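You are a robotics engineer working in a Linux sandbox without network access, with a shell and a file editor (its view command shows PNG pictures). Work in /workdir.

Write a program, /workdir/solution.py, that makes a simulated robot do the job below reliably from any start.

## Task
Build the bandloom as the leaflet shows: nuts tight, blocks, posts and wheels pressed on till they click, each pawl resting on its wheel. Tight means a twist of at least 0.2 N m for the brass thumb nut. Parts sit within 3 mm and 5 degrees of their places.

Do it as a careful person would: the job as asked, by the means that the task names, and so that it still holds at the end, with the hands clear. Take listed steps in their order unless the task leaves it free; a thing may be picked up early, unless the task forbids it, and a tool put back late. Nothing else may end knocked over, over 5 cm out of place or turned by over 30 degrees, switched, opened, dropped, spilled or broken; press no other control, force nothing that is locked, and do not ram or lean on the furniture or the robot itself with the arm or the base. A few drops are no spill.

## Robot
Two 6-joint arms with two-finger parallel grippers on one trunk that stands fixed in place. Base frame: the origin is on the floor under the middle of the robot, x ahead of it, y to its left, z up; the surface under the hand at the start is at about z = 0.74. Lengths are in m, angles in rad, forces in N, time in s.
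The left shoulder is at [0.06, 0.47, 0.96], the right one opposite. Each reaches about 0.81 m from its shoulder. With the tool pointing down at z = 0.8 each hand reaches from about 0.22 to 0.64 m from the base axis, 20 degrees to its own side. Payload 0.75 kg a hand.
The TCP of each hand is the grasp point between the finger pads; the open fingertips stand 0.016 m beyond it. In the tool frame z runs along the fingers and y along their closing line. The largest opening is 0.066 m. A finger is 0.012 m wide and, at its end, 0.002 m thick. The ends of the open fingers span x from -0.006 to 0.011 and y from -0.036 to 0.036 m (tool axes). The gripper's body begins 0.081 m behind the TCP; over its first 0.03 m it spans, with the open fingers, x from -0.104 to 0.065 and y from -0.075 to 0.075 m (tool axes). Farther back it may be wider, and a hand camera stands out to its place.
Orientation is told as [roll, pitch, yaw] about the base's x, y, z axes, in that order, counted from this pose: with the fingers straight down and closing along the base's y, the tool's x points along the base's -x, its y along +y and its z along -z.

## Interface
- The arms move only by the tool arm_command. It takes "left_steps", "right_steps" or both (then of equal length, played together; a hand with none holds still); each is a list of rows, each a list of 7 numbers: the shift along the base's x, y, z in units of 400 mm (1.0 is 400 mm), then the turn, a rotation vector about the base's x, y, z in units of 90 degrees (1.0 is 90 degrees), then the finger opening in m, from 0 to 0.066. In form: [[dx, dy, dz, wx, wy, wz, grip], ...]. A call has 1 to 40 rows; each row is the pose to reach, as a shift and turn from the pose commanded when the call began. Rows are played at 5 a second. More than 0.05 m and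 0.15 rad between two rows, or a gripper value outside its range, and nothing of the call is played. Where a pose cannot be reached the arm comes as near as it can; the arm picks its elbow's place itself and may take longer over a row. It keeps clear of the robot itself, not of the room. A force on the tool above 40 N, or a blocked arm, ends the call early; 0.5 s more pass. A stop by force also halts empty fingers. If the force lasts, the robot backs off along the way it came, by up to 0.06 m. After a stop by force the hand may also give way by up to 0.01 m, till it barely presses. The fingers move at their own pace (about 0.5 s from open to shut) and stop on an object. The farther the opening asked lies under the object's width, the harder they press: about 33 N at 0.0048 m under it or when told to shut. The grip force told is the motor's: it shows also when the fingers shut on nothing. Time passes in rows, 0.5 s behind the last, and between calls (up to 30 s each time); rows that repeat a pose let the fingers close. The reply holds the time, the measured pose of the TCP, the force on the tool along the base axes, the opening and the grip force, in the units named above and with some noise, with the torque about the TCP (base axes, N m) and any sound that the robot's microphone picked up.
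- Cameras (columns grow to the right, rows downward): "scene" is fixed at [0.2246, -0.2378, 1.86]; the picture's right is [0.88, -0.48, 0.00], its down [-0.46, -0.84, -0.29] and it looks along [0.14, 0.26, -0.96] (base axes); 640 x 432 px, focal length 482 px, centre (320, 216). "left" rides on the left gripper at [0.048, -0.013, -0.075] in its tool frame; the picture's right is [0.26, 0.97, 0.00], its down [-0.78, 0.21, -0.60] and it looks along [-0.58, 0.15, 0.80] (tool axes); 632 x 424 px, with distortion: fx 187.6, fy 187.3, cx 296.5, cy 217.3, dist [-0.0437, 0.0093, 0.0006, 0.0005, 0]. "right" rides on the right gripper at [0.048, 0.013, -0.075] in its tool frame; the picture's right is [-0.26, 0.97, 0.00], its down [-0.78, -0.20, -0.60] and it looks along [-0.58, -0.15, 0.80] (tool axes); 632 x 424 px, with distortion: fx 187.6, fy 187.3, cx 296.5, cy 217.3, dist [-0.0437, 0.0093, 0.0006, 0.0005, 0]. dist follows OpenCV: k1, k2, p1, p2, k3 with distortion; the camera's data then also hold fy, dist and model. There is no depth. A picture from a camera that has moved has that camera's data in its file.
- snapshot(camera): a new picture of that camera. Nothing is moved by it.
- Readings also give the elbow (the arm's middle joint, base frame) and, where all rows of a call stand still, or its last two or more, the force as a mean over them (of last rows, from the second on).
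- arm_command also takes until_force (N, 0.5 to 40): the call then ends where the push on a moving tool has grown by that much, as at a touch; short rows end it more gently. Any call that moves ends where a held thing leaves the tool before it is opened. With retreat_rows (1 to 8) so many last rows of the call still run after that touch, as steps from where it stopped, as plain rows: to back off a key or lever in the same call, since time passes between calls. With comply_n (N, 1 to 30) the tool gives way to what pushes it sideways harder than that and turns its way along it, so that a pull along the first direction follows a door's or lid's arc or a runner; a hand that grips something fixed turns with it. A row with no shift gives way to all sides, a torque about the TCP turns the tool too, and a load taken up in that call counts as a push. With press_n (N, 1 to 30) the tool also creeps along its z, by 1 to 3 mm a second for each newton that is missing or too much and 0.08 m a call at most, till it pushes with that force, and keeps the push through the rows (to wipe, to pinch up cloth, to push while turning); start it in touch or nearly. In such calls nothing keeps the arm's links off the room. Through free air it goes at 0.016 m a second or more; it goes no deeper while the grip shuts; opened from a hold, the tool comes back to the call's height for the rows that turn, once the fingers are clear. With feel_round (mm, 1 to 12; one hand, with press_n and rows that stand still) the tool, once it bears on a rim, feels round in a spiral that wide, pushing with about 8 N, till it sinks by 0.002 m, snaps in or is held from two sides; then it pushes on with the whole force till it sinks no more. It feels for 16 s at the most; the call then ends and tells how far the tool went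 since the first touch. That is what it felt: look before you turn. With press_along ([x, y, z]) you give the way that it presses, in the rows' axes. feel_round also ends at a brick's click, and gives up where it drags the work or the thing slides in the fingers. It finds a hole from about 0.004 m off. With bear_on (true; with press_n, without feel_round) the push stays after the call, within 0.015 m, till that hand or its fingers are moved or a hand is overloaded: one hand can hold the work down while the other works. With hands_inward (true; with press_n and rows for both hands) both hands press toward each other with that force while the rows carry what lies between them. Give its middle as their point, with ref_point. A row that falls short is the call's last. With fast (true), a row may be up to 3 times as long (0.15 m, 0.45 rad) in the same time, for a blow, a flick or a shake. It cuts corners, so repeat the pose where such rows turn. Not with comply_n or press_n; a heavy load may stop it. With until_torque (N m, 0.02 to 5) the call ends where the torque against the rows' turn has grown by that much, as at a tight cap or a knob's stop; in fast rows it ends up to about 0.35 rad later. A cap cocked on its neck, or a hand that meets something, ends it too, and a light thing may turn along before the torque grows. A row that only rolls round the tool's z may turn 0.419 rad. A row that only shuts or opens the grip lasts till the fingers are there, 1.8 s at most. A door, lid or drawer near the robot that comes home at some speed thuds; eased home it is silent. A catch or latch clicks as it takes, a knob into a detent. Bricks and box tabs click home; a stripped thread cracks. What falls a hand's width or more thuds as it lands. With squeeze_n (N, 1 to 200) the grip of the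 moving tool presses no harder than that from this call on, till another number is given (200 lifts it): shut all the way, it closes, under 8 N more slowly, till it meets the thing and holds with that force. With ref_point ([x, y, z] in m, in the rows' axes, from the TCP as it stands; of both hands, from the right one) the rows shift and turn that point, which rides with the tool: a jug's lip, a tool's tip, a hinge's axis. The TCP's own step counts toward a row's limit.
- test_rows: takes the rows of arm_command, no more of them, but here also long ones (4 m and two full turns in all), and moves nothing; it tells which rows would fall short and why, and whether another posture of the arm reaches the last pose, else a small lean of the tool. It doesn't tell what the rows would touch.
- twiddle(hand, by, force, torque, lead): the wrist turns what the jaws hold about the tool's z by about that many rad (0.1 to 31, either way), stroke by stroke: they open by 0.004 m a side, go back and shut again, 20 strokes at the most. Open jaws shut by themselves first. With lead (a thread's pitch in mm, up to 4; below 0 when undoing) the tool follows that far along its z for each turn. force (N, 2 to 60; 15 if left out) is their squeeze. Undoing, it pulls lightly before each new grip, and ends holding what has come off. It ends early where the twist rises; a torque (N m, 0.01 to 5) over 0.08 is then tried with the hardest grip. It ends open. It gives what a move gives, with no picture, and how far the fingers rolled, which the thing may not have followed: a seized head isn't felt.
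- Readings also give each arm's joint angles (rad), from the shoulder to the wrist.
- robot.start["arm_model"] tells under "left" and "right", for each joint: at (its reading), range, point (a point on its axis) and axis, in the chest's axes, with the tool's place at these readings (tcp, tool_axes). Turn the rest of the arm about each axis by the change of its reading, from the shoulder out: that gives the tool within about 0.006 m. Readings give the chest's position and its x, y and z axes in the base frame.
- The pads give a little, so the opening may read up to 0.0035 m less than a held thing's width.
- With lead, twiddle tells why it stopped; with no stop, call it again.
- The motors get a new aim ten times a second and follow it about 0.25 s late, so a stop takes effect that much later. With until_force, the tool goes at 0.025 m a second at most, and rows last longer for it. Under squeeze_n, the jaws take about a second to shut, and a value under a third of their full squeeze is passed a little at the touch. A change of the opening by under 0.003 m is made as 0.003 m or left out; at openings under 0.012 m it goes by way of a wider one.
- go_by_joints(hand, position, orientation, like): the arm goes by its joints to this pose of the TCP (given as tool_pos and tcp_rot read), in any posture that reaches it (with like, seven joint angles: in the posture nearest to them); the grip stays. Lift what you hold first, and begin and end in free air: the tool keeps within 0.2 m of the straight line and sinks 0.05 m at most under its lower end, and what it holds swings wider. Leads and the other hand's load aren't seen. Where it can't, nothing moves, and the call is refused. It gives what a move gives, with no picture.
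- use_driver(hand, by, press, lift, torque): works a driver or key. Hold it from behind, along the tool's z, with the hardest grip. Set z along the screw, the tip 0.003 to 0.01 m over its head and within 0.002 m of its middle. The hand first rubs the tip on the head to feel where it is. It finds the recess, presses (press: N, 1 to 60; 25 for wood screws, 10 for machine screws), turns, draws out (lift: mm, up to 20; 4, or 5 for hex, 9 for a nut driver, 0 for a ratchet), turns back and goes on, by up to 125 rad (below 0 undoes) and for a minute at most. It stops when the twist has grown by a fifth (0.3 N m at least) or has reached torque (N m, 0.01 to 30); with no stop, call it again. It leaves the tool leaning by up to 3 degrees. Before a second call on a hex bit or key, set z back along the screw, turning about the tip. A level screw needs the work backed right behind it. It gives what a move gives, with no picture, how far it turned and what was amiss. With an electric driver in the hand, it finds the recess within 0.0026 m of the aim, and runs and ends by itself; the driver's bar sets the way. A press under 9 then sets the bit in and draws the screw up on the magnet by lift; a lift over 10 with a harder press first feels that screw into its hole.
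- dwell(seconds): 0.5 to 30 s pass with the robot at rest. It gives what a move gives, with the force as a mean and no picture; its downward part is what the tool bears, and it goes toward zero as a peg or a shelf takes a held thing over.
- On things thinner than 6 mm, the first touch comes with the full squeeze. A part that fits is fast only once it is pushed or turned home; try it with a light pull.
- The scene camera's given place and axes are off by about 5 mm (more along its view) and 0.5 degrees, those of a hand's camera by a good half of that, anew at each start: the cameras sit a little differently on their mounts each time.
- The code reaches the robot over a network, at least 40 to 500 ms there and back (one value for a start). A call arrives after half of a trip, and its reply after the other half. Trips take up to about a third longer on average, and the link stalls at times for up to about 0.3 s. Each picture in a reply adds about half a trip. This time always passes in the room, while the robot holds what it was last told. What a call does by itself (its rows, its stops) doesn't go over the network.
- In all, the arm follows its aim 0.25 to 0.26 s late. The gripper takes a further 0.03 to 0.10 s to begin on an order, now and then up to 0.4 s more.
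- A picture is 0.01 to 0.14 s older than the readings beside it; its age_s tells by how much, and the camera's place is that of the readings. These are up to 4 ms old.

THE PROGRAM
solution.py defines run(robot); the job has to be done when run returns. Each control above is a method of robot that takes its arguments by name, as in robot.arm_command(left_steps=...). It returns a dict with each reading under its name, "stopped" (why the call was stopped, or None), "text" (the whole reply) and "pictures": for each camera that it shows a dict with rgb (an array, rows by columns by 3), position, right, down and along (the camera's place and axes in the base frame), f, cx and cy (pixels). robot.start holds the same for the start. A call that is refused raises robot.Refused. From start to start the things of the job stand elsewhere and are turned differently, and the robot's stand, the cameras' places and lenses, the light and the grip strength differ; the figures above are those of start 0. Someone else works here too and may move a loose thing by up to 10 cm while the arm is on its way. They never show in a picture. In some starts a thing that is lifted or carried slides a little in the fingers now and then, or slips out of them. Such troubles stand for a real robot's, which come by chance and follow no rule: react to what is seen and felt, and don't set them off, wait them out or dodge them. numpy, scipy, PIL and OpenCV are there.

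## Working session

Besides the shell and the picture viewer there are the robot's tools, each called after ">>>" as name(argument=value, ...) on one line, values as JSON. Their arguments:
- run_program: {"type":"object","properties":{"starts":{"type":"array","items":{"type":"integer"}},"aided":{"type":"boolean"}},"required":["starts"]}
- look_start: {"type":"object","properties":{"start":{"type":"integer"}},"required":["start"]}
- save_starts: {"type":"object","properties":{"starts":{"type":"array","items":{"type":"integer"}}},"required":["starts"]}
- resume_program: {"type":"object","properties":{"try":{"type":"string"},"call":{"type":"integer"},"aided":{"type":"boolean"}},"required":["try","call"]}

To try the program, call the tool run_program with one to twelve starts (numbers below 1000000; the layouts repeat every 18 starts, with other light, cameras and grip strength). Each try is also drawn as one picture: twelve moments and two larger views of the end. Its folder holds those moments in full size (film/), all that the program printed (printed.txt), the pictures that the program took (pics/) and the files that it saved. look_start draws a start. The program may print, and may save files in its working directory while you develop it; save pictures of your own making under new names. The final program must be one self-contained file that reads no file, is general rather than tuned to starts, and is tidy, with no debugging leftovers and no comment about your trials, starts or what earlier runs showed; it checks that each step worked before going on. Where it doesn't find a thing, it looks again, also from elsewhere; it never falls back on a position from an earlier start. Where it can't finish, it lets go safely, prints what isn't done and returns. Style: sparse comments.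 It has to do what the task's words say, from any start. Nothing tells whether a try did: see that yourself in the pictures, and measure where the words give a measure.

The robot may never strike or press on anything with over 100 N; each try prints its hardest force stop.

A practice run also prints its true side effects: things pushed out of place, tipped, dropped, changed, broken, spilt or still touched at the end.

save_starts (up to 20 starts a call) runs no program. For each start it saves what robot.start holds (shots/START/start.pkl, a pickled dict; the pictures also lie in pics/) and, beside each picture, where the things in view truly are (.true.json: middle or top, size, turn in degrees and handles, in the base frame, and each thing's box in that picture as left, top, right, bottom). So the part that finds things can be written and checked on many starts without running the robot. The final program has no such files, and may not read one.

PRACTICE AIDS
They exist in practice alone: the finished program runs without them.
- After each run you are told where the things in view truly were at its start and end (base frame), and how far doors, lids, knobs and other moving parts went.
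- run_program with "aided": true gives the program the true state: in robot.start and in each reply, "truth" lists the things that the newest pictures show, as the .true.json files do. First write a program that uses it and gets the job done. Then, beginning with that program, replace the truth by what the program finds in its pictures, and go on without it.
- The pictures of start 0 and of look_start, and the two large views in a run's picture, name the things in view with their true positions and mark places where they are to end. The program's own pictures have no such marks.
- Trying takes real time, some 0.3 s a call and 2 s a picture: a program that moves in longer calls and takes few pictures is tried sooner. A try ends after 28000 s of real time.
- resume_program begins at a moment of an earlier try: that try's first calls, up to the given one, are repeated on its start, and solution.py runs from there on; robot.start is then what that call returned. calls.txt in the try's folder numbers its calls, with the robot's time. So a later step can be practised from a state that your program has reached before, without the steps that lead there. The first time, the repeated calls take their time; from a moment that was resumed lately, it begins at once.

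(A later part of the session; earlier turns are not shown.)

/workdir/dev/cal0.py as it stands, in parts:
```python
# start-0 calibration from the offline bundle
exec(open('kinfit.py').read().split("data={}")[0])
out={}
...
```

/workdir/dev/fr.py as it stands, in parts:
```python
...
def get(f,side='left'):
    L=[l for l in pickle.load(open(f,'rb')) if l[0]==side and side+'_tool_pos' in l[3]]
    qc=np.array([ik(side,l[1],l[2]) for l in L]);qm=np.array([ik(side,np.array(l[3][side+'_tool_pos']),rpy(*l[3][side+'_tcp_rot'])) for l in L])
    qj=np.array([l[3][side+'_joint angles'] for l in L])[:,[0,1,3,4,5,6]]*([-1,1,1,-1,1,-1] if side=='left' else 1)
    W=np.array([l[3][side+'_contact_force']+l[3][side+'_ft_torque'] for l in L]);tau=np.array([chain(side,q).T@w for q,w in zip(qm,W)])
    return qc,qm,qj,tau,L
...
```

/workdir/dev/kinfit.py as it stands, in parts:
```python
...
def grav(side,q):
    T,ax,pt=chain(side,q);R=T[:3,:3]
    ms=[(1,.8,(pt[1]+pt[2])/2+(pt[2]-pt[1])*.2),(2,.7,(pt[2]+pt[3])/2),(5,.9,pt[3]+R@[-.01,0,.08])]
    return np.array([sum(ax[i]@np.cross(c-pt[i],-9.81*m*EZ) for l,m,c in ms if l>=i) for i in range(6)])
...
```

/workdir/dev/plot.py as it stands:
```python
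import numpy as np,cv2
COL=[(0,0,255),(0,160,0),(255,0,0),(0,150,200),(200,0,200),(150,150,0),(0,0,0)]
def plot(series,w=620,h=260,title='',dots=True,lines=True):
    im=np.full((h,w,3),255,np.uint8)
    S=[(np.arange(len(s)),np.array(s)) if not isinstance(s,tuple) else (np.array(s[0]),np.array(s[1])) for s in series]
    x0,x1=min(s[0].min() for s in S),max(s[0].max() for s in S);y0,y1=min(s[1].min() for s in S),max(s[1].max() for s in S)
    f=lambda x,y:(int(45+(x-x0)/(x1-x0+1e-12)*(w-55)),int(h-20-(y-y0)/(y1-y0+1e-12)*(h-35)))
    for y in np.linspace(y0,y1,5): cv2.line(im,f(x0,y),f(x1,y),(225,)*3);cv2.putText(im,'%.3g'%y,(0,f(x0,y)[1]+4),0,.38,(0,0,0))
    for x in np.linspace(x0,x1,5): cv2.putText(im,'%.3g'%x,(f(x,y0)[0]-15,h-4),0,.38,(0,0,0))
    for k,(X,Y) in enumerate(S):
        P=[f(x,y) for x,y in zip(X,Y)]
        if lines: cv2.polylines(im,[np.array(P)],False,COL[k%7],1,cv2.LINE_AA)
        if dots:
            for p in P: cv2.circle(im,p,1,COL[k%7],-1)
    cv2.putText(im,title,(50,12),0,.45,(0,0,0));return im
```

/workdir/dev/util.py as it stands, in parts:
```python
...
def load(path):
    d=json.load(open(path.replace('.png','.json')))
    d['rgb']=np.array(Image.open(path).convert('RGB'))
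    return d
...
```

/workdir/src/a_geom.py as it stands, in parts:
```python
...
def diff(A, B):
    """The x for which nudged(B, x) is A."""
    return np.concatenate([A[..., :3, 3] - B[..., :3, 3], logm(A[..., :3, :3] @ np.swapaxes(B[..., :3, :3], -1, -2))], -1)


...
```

View /workdir/pics/m.png

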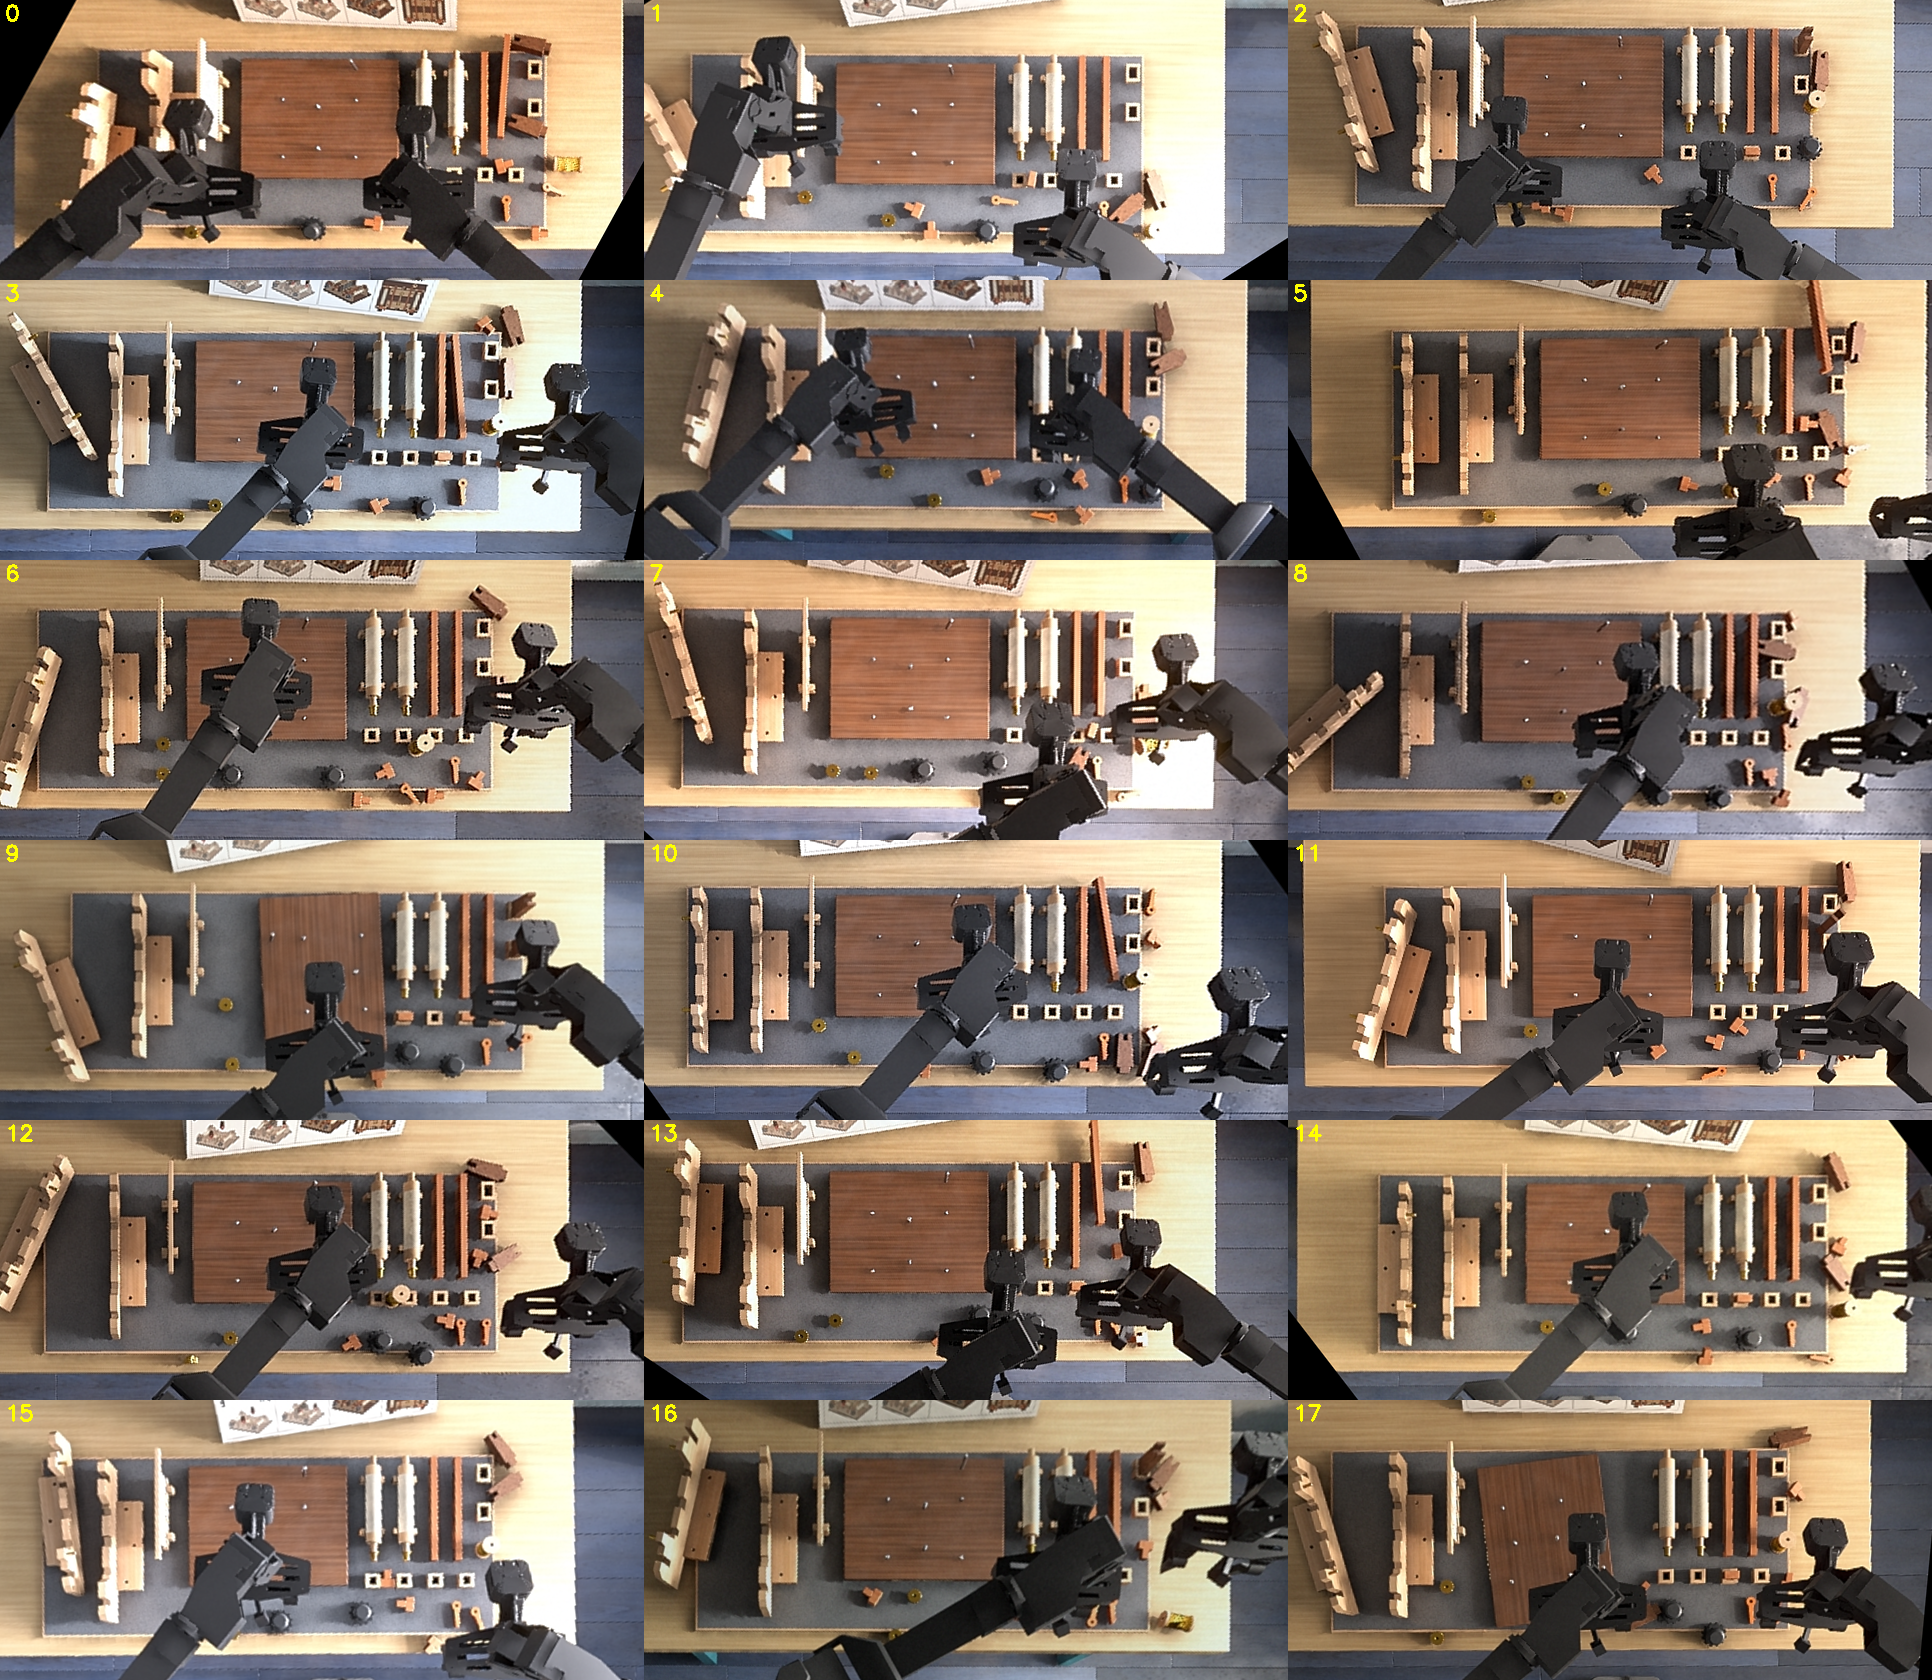

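```bash
cd /workdir/dev && cat fr.py exp1.py && python - <<'E'
import pickle
s=pickle.load(open('../shots/3/start.pkl','rb'))
print([k for k in s]); print(s['arm_model']['left']); print(s['text'][:1500] if 'text' in s else '')
print({k:v for k,v in s['pictures']['left'].items() if k!='rgb'})
E
ls ../runs/007_start*/ ../runs/008_start0
```

```text
from explore_lib import *
from plot import *;from mont import mont
def chain(side,q):
    A=Rz(q[0])@Ry(q[1]);B=A@Ry(q[2]);C=B@Rz(q[3]);Dd=C@Ry(q[4]);R=Dd@Rz(q[5])
    s=sh(side);e=s+A@[.06,0,.3];w=e+B[:,2]*.3;p=w+R[:,2]*.2
    ax=np.array([[0,0,1.],A[:,1],B[:,1],B[:,2],C[:,1],R[:,2]]);pt=np.array([s,s,e,w,w,w])
    return np.c_[np.cross(ax,p-pt),ax].T
def get(f,side='left'):
    L=[l for l in pickle.load(open(f,'rb')) if l[0]==side and side+'_tool_pos' in l[3]]
    qc=np.array([ik(side,l[1],l[2]) for l in L]);qm=np.array([ik(side,np.array(l[3][side+'_tool_pos']),rpy(*l[3][side+'_tcp_rot'])) for l in L])
    qj=np.array([l[3][side+'_joint angles'] for l in L])[:,[0,1,3,4,5,6]]*([-1,1,1,-1,1,-1] if side=='left' else 1)
    W=np.array([l[3][side+'_contact_force']+l[3][side+'_ft_torque'] for l in L]);tau=np.array([chain(side,q).T@w for q,w in zip(qm,W)])
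    return qc,qm,qj,tau,L
if __name__=='__main__':
    qc,qm,qj,tau,L=get('../runs/007_start0/log.pkl')
    ims=[]
    for j in range(6):
        for a in (0,74):
            s=slice(a,a+74);ims.append(plot([(qc[s,j]-qc[a,j])*1e3,(qm[s,j]-qc[a,j])*1e3,(qj[s,j]-qc[a,j])*1e3],title='joint %d cmd/ik/read'%(j+1),h=200))
        ims.append(plot([((qc-qm)[a:a+74,j]*1e3,tau[a:a+74,j]) for a in(0,74,148)],lines=False,h=200,title='tau vs cmd-q'))
    mont(ims,'../pics/m.png',3)
import os
def jq(side,q): return list(np.insert(np.array(q)*([-1,1,1,-1,1,-1] if side=='left' else 1),2,0))
def gj(robot,A,p,R):
    q=ik(A.side,np.array(p),R)
    if q is None: print('no ik',p);return False
    try: A.last=robot.go_by_joints(hand=A.side,position=list(p),orientation=list(Rot.from_matrix(R@R0).as_euler('xyz')),like=jq(A.side,q))
    except robot.Refused as e: print('refused',e);return False
    A.p,A.R=np.array(p),R
    LOG.append((A.side,A.p,R,{k:v for k,v in A.last.items() if k!='pictures'}))
    return True
def run(robot):
    print('wall',time.time(),os.cpu_count(),os.getcwd(),os.path.exists('/workdir/dev/state.pkl'),len(os.sched_getaffinity(0)))
    t=time.time();a=np.random.rand(300,300)
    for i in range(100): a@a
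    print('mm',time.time()-t)
    rng=np.random.default_rng(1)
    L=Arm(robot,'left');Rr=Arm(robot,'right')
    gj(robot,Rr,[0.25,-0.47,1.05],rpy(0,0,0))
    for p,R in (([0.42,0.2,0.93],rpy(0,0,-.6)),([0.55,0.15,0.95],Rz(-.6)@rpy(0,-.7,0)),([0.33,0.33,0.93],rpy(0.3,-.3,0.6))):
        gj(robot,L,p,R);print(L.last['text'])
        q0=ik('left',L.p,L.R);q=q0.copy();s=np.sign(rng.normal(size=6))
        for k in range(70):
            if k%10==0: step=rng.choice([.001,.003,.008],6)*[1,1,1,2,2,2]
            s=np.where(abs(q-q0)>np.array([1,1,1,2,2,2])*.025,-np.sign(q-q0),s)
            if k%12==11: pass
            else: q=q+s*step
            L.go(*fk('left',q))
        t=time.time()
        for k in range(3):
            o=robot.dwell(seconds=3);LOG.append(('left',L.p,L.R,{k:v for k,v in o.items() if k!='pictures'}))
        print('dwell',time.time()-t)
    print(L.last['text'])
    t=time.time();L.go(L.p+[0,0,.01],L.R,hold=38);print('long call',time.time()-t)
    savelog();print('wall',time.time())
['stopped', 'text', 'clock', 'left_tool_pos', 'left_tcp_rot', 'left_contact_force', 'left_ft_torque', 'left_finger_gap', 'left_grasp_force', 'left_joint angles', 'left_elbow', 'right_tool_pos', 'right_tcp_rot', 'right_contact_force', 'right_ft_torque', 'right_finger_gap', 'right_grasp_force', 'right_joint angles', 'right_elbow', 'chest position', 'chest axes', 'pictures', 'arm_model']
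{'at': [0.74787, 0.29653, 0.0, 1.42489, 0.00087, 1.44321, 0.74438], 'range': [[-3.05433, 3.05433], [-1.81514, 1.22173], [0.0, 0.0], [0.03491, 3.10669], [-3.05433, 3.05433], [-1.8326, 2.19911], [-3.05433, 3.05433]], 'point': [[0.06, 0.47, -0.048], [0.06, 0.47, 0.0], [0.06, 0.47, 0.0], [0.166, 0.3717, 0.2695], [0.311, 0.2372, 0.2395], [0.3835, 0.1699, 0.2245], [0.3816, 0.1715, 0.1198]], 'axis': [[0.0, 0.0, -1.0], [0.6801, 0.7331, 0.0], [0.0, 0.0, 0.0], [0.6801, 0.7331, 0.0], [-0.7248, 0.6724, 0.15], [0.68, 0.7332, -0.0009], [0.0175, -0.015, 0.9997]], 'slides': [False, False, False, False, False, False, False], 'tcp': [0.38, 0.1729, 0.0248], 'tool_axes': [[-0.9999, 0.0025, 0.0167], [0.0027, 0.9999, 0.015], [-0.0167, 0.015, -0.9997]]}
clock: 0.0
left_tool_pos: [0.38, 0.1729, 0.9847]
left_tcp_rot: [0.015, 0.017, -0.002]
left_contact_force: [0.1, -0.3, 0.2]
left_ft_torque: [-0.01, -0.02, -0.04]
left_finger_gap: 0.066
left_grasp_force: 0.1
left_joint angles: [0.749, 0.297, 0.0, 1.424, 0.0, 1.443, 0.745]
left_elbow: [0.1659, 0.372, 1.2301]
right_tool_pos: [0.3749, -0.182, 0.9896]
right_tcp_rot: [-0.014, 0.017, 0.005]
right_contact_force: [0.4, 0.2, -0.2]
right_ft_torque: [0.02, -0.01, 0.05]
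right_finger_gap: 0.066
right_grasp_force: 0.0
right_joint angles: [0.74, 0.26, 0.0, 1.463, 0.002, 1.442, 0.735]
right_elbow: [0.1589, -0.3788, 1.235]
chest position: [0.0001, -0.0002, 0.9601]
chest axes: [[1.0, 0.0, 0.0], [0.0, 1.0, 0.0], [0.0, 0.0, 1.0]]
{'position': array([0.3337, 0.1596, 1.0602]), 'right': array([-0.2539,  0.967 ,  0.0205]), 'down': array([0.7862, 0.1941, 0.5867]), 'along': array([ 0.5634,  0.1651, -0.8096]), 'f': 187.6, 'cx': 296.5, 'cy': 217.3, 'fy': 187.3, 'dist': array([-0.0437,  0.0093,  0.0006,  0.0005,  0.    ]), 'model': 'radial', 'age_s': 0.015}
../runs/007_start0/:
calls.txt
film
film.png
log.pkl
pics
printed.txt
solution.py

../runs/007_start1/:
calls.txt
film
film.png
log.pkl
pics
printed.txt
solution.py

../runs/007_start2/:
calls.txt
film
film.png
log.pkl
pics
printed.txt
solution.py

../runs/007_start3/:
calls.txt
film
film.png
log.pkl
pics
printed.txt
solution.py

../runs/007_start4/:
calls.txt
film
film.png
log.pkl
pics
printed.txt
solution.py

../runs/007_start5/:
calls.txt
film
film.png
log.pkl
pics
printed.txt
solution.py

../runs/008_start0:
calls.txt
film
film.png
pics
printed.txt
solution.py
```

```bash
cd /workdir/dev && cat > t.py <<'E'
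from fr import get
from explore_lib import *
src=open('kinfit.py').read()
EZ=np.array([0,0,1.])
def pose(R,p):
    T=np.eye(4);T[:3,:3]=R;T[:3,3]=p;return T
exec(src[src.index('def chain'):src.index('data={}')])
for n in range(6):
    qc,qm,qj,tau,L=get('../runs/007_start%d/log.pkl'%n)
    G=np.array([grav('left',q) for q in qm]);dq=np.diff(qm,axis=0,prepend=qm[:1]);dc=np.diff(qc,axis=0,prepend=qc[:1])
    out=[]
    for j in range(6):
        k=(abs(dq[:,j])>.002)&(abs(dq[:,j])<.03)&(dq[:,j]*dc[:,j]>0);s=np.sign(dq[k,j]);y=(qc-qm)[k,j]*1e3;g=G[k,j]
        A=np.c_[g,s,s*abs(g)] if j in(1,) else np.c_[g,s] if j in (2,4) else np.c_[s]
        x=np.linalg.lstsq(A,y,rcond=None)[0];out.append('%s %.1f'%(x.round(1),np.std(y-A@x)))
    print(n,' | '.join(out))
print(G[[5,80,160]])
E
python t.py
```

```text
0 [6.2] 2.3 | [-2.6  3.9  1. ] 2.5 | [-2.6  7.2] 3.3 | [2.] 4.1 | [-9.7  1.4] 3.4 | [3.7] 4.9
1 [3.8] 2.2 | [-2.5  1.1  1.5] 2.9 | [-2.8  8.4] 3.5 | [2.4] 3.9 | [-8.2  1. ] 3.5 | [2.3] 4.5
2 [4.6] 1.7 | [-2.7  3.2  1.2] 2.1 | [-2.6  8.1] 2.9 | [2.7] 3.5 | [-6.6  1.6] 3.0 | [3.7] 4.0
3 [4.8] 1.8 | [-2.6  0.8  1.5] 2.1 | [-2.8  7.2] 2.8 | [2.8] 3.8 | [-8.2  1.5] 3.3 | [4.6] 4.6
4 [5.4] 1.7 | [-2.7  2.3  1.4] 2.1 | [-2.7  7.1] 2.9 | [3.5] 4.1 | [-7.3  1. ] 3.4 | [4.1] 4.7
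5 [5.9] 1.8 | [-2.6  1.1  1.5] 2.5 | [-2.9  6. ] 2.8 | [2.3] 3.6 | [-6.7  1.7] 3.5 | [4.6] 3.9
[[ 0.      7.1716  3.4903  0.0136  0.034  -0.0019]
 [ 0.      7.73    3.8576  0.0033  0.5076  0.0021]
 [ 0.      4.7339  3.1277 -0.2602 -0.1489  0.0223]]
```

```bash
cd /workdir/dev && cat > t.py <<'E'
from fr import get
from explore_lib import *
src=open('kinfit.py').read()
EZ=np.array([0,0,1.])
def pose(R,p):
    T=np.eye(4);T[:3,:3]=R;T[:3,3]=p;return T
exec(src[src.index('def chain'):src.index('data={}')])
for n in range(6):
    qc,qm,qj,tau,L=get('../runs/007_start%d/log.pkl'%n)
    G=np.array([grav('left',q) for q in qm]);out=[]
    for j in range(6):
        y=(qc-qm)[:,j]*1e3;g=G[:,j]
        A=np.c_[y,g,g*0+1] if j in(1,2,3,4) else np.c_[y,g*0+1]
        x=np.linalg.lstsq(A,tau[:,j],rcond=None)[0];out.append('%s %.2f/%.2f'%(x.round(3),np.std(tau[:,j]-A@x),np.std(tau[:,j])))
    print(n,' | '.join(out))
E
python t.py; sed -n 1,40p ../runs/007_start0/printed.txt | cut -c1-300
```

```text
0 [-0.025  0.003] 0.26/0.30 | [-0.048 -0.051 -0.345] 0.56/0.72 | [-0.118  0.242 -1.91 ] 0.69/1.09 | [-0.006  0.054  0.001] 0.13/0.13 | [-0.028  0.158 -0.174] 0.59/0.61 | [-0.004 -0.005] 0.05/0.05
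1 [-0.022  0.005] 0.26/0.28 | [-0.048 -0.082 -0.116] 0.57/0.72 | [-0.108  0.064 -1.203] 0.71/1.09 | [-0.006  0.05   0.006] 0.12/0.12 | [-0.024  0.247 -0.136] 0.58/0.60 | [-0.003 -0.002] 0.04/0.04
2 [-0.021 -0.033] 0.27/0.28 | [-0.046 -0.041 -0.372] 0.55/0.69 | [-0.129 -0.288 -0.099] 0.60/1.10 | [-0.005 -0.019 -0.01 ] 0.12/0.12 | [-0.023  0.244 -0.157] 0.61/0.62 | [-0.003 -0.006] 0.04/0.04
3 [-0.028 -0.027] 0.24/0.28 | [-0.048 -0.08  -0.16 ] 0.53/0.68 | [-0.125 -0.158 -0.579] 0.58/1.02 | [-0.006  0.006 -0.013] 0.12/0.13 | [-0.017  0.178 -0.139] 0.55/0.56 | [-0.005 -0.009] 0.04/0.05
4 [-0.022 -0.011] 0.28/0.30 | [-0.046 -0.06  -0.233] 0.51/0.66 | [-0.127 -0.184 -0.542] 0.61/1.03 | [-0.006  0.074 -0.012] 0.12/0.12 | [-0.042  0.104 -0.201] 0.58/0.62 | [-0.004 -0.003] 0.05/0.05
5 [-0.021 -0.033] 0.25/0.28 | [-0.047 -0.066 -0.243] 0.49/0.65 | [-0.109 -0.158 -0.485] 0.66/0.96 | [-0.002 -0.    -0.015] 0.12/0.12 | [-0.024  0.182 -0.189] 0.55/0.57 | [-0.005 -0.003] 0.04/0.05
wall 1798349621.5827656 2 /workdir/runs/007_start0 True 2
mm 0.07624530792236328
clock: 3.3
left_tool_pos: [0.4189, 0.1996, 0.9268]
left_tcp_rot: [-0.002, 0.008, -0.598]
left_contact_force: [0.7, -0.7, 0.8]
left_ft_torque: [0.05, 0.0, 0.04]
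left_finger_gap: 0.0661
left_grasp_force: 0.0
left_joint angles: [0.646, 0.375, 0.0, 1.503, 0.002, 1.274, 0.045]
left_elbow: [0.1921, 0.3709, 1.2171]
right_tool_pos: [0.2503, -0.469, 1.0469]
right_tcp_rot: [0.0, 0.014, -0.002]
right_contact_force: [3.3, 0.1, 1.5]
right_ft_torque: [0.03, -0.04, -0.07]
right_finger_gap: 0.0661
right_grasp_force: 0.0
right_joint angles: [0.005, -0.553, 0.0, 2.122, 0.0, 1.585, 0.005]
right_elbow: [-0.0471, -0.4708, 1.247]
chest position: [-0.0002, -0.0, 0.9601]
chest axes: [[1.0, 0.0, 0.0], [0.0, 1.0, 0.0], [0.0, 0.0, 1.0]]
dwell 2.595139980316162
clock: 73.2
left_tool_pos: [0.543, 0.1504, 0.9367]
left_tcp_rot: [0.0, -0.661, -0.602]
left_contact_force: [-4.8, 3.0, 0.2]
left_ft_torque: [0.06, 0.02, -0.01]
left_finger_gap: 0.0661
left_grasp_force: 0.1
left_joint angles: [0.579, 0.428, 0.0, 1.532, 0.028, 0.52, -0.044]
left_elbow: [0.2099, 0.372, 1.2081]
right_tool_pos: [0.2491, -0.4701, 1.0465]
right_tcp_rot: [0.0, 0.014, -0.002]
right_contact_force: [-0.6, 0.3, 0.4]
right_ft_torque: [-0.01, -0.02, -0.01]
right_finger_gap: 0.0661
right_grasp_force: 0.0
right_joint angles: [0.0, -0.559, 0.0, 2.129, 0.0, 1.587, 0.002]
right_elbow: [-0.048, -0.47, 1.246]
chest position: [-0.0002, -0.0, 0.9601]
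```

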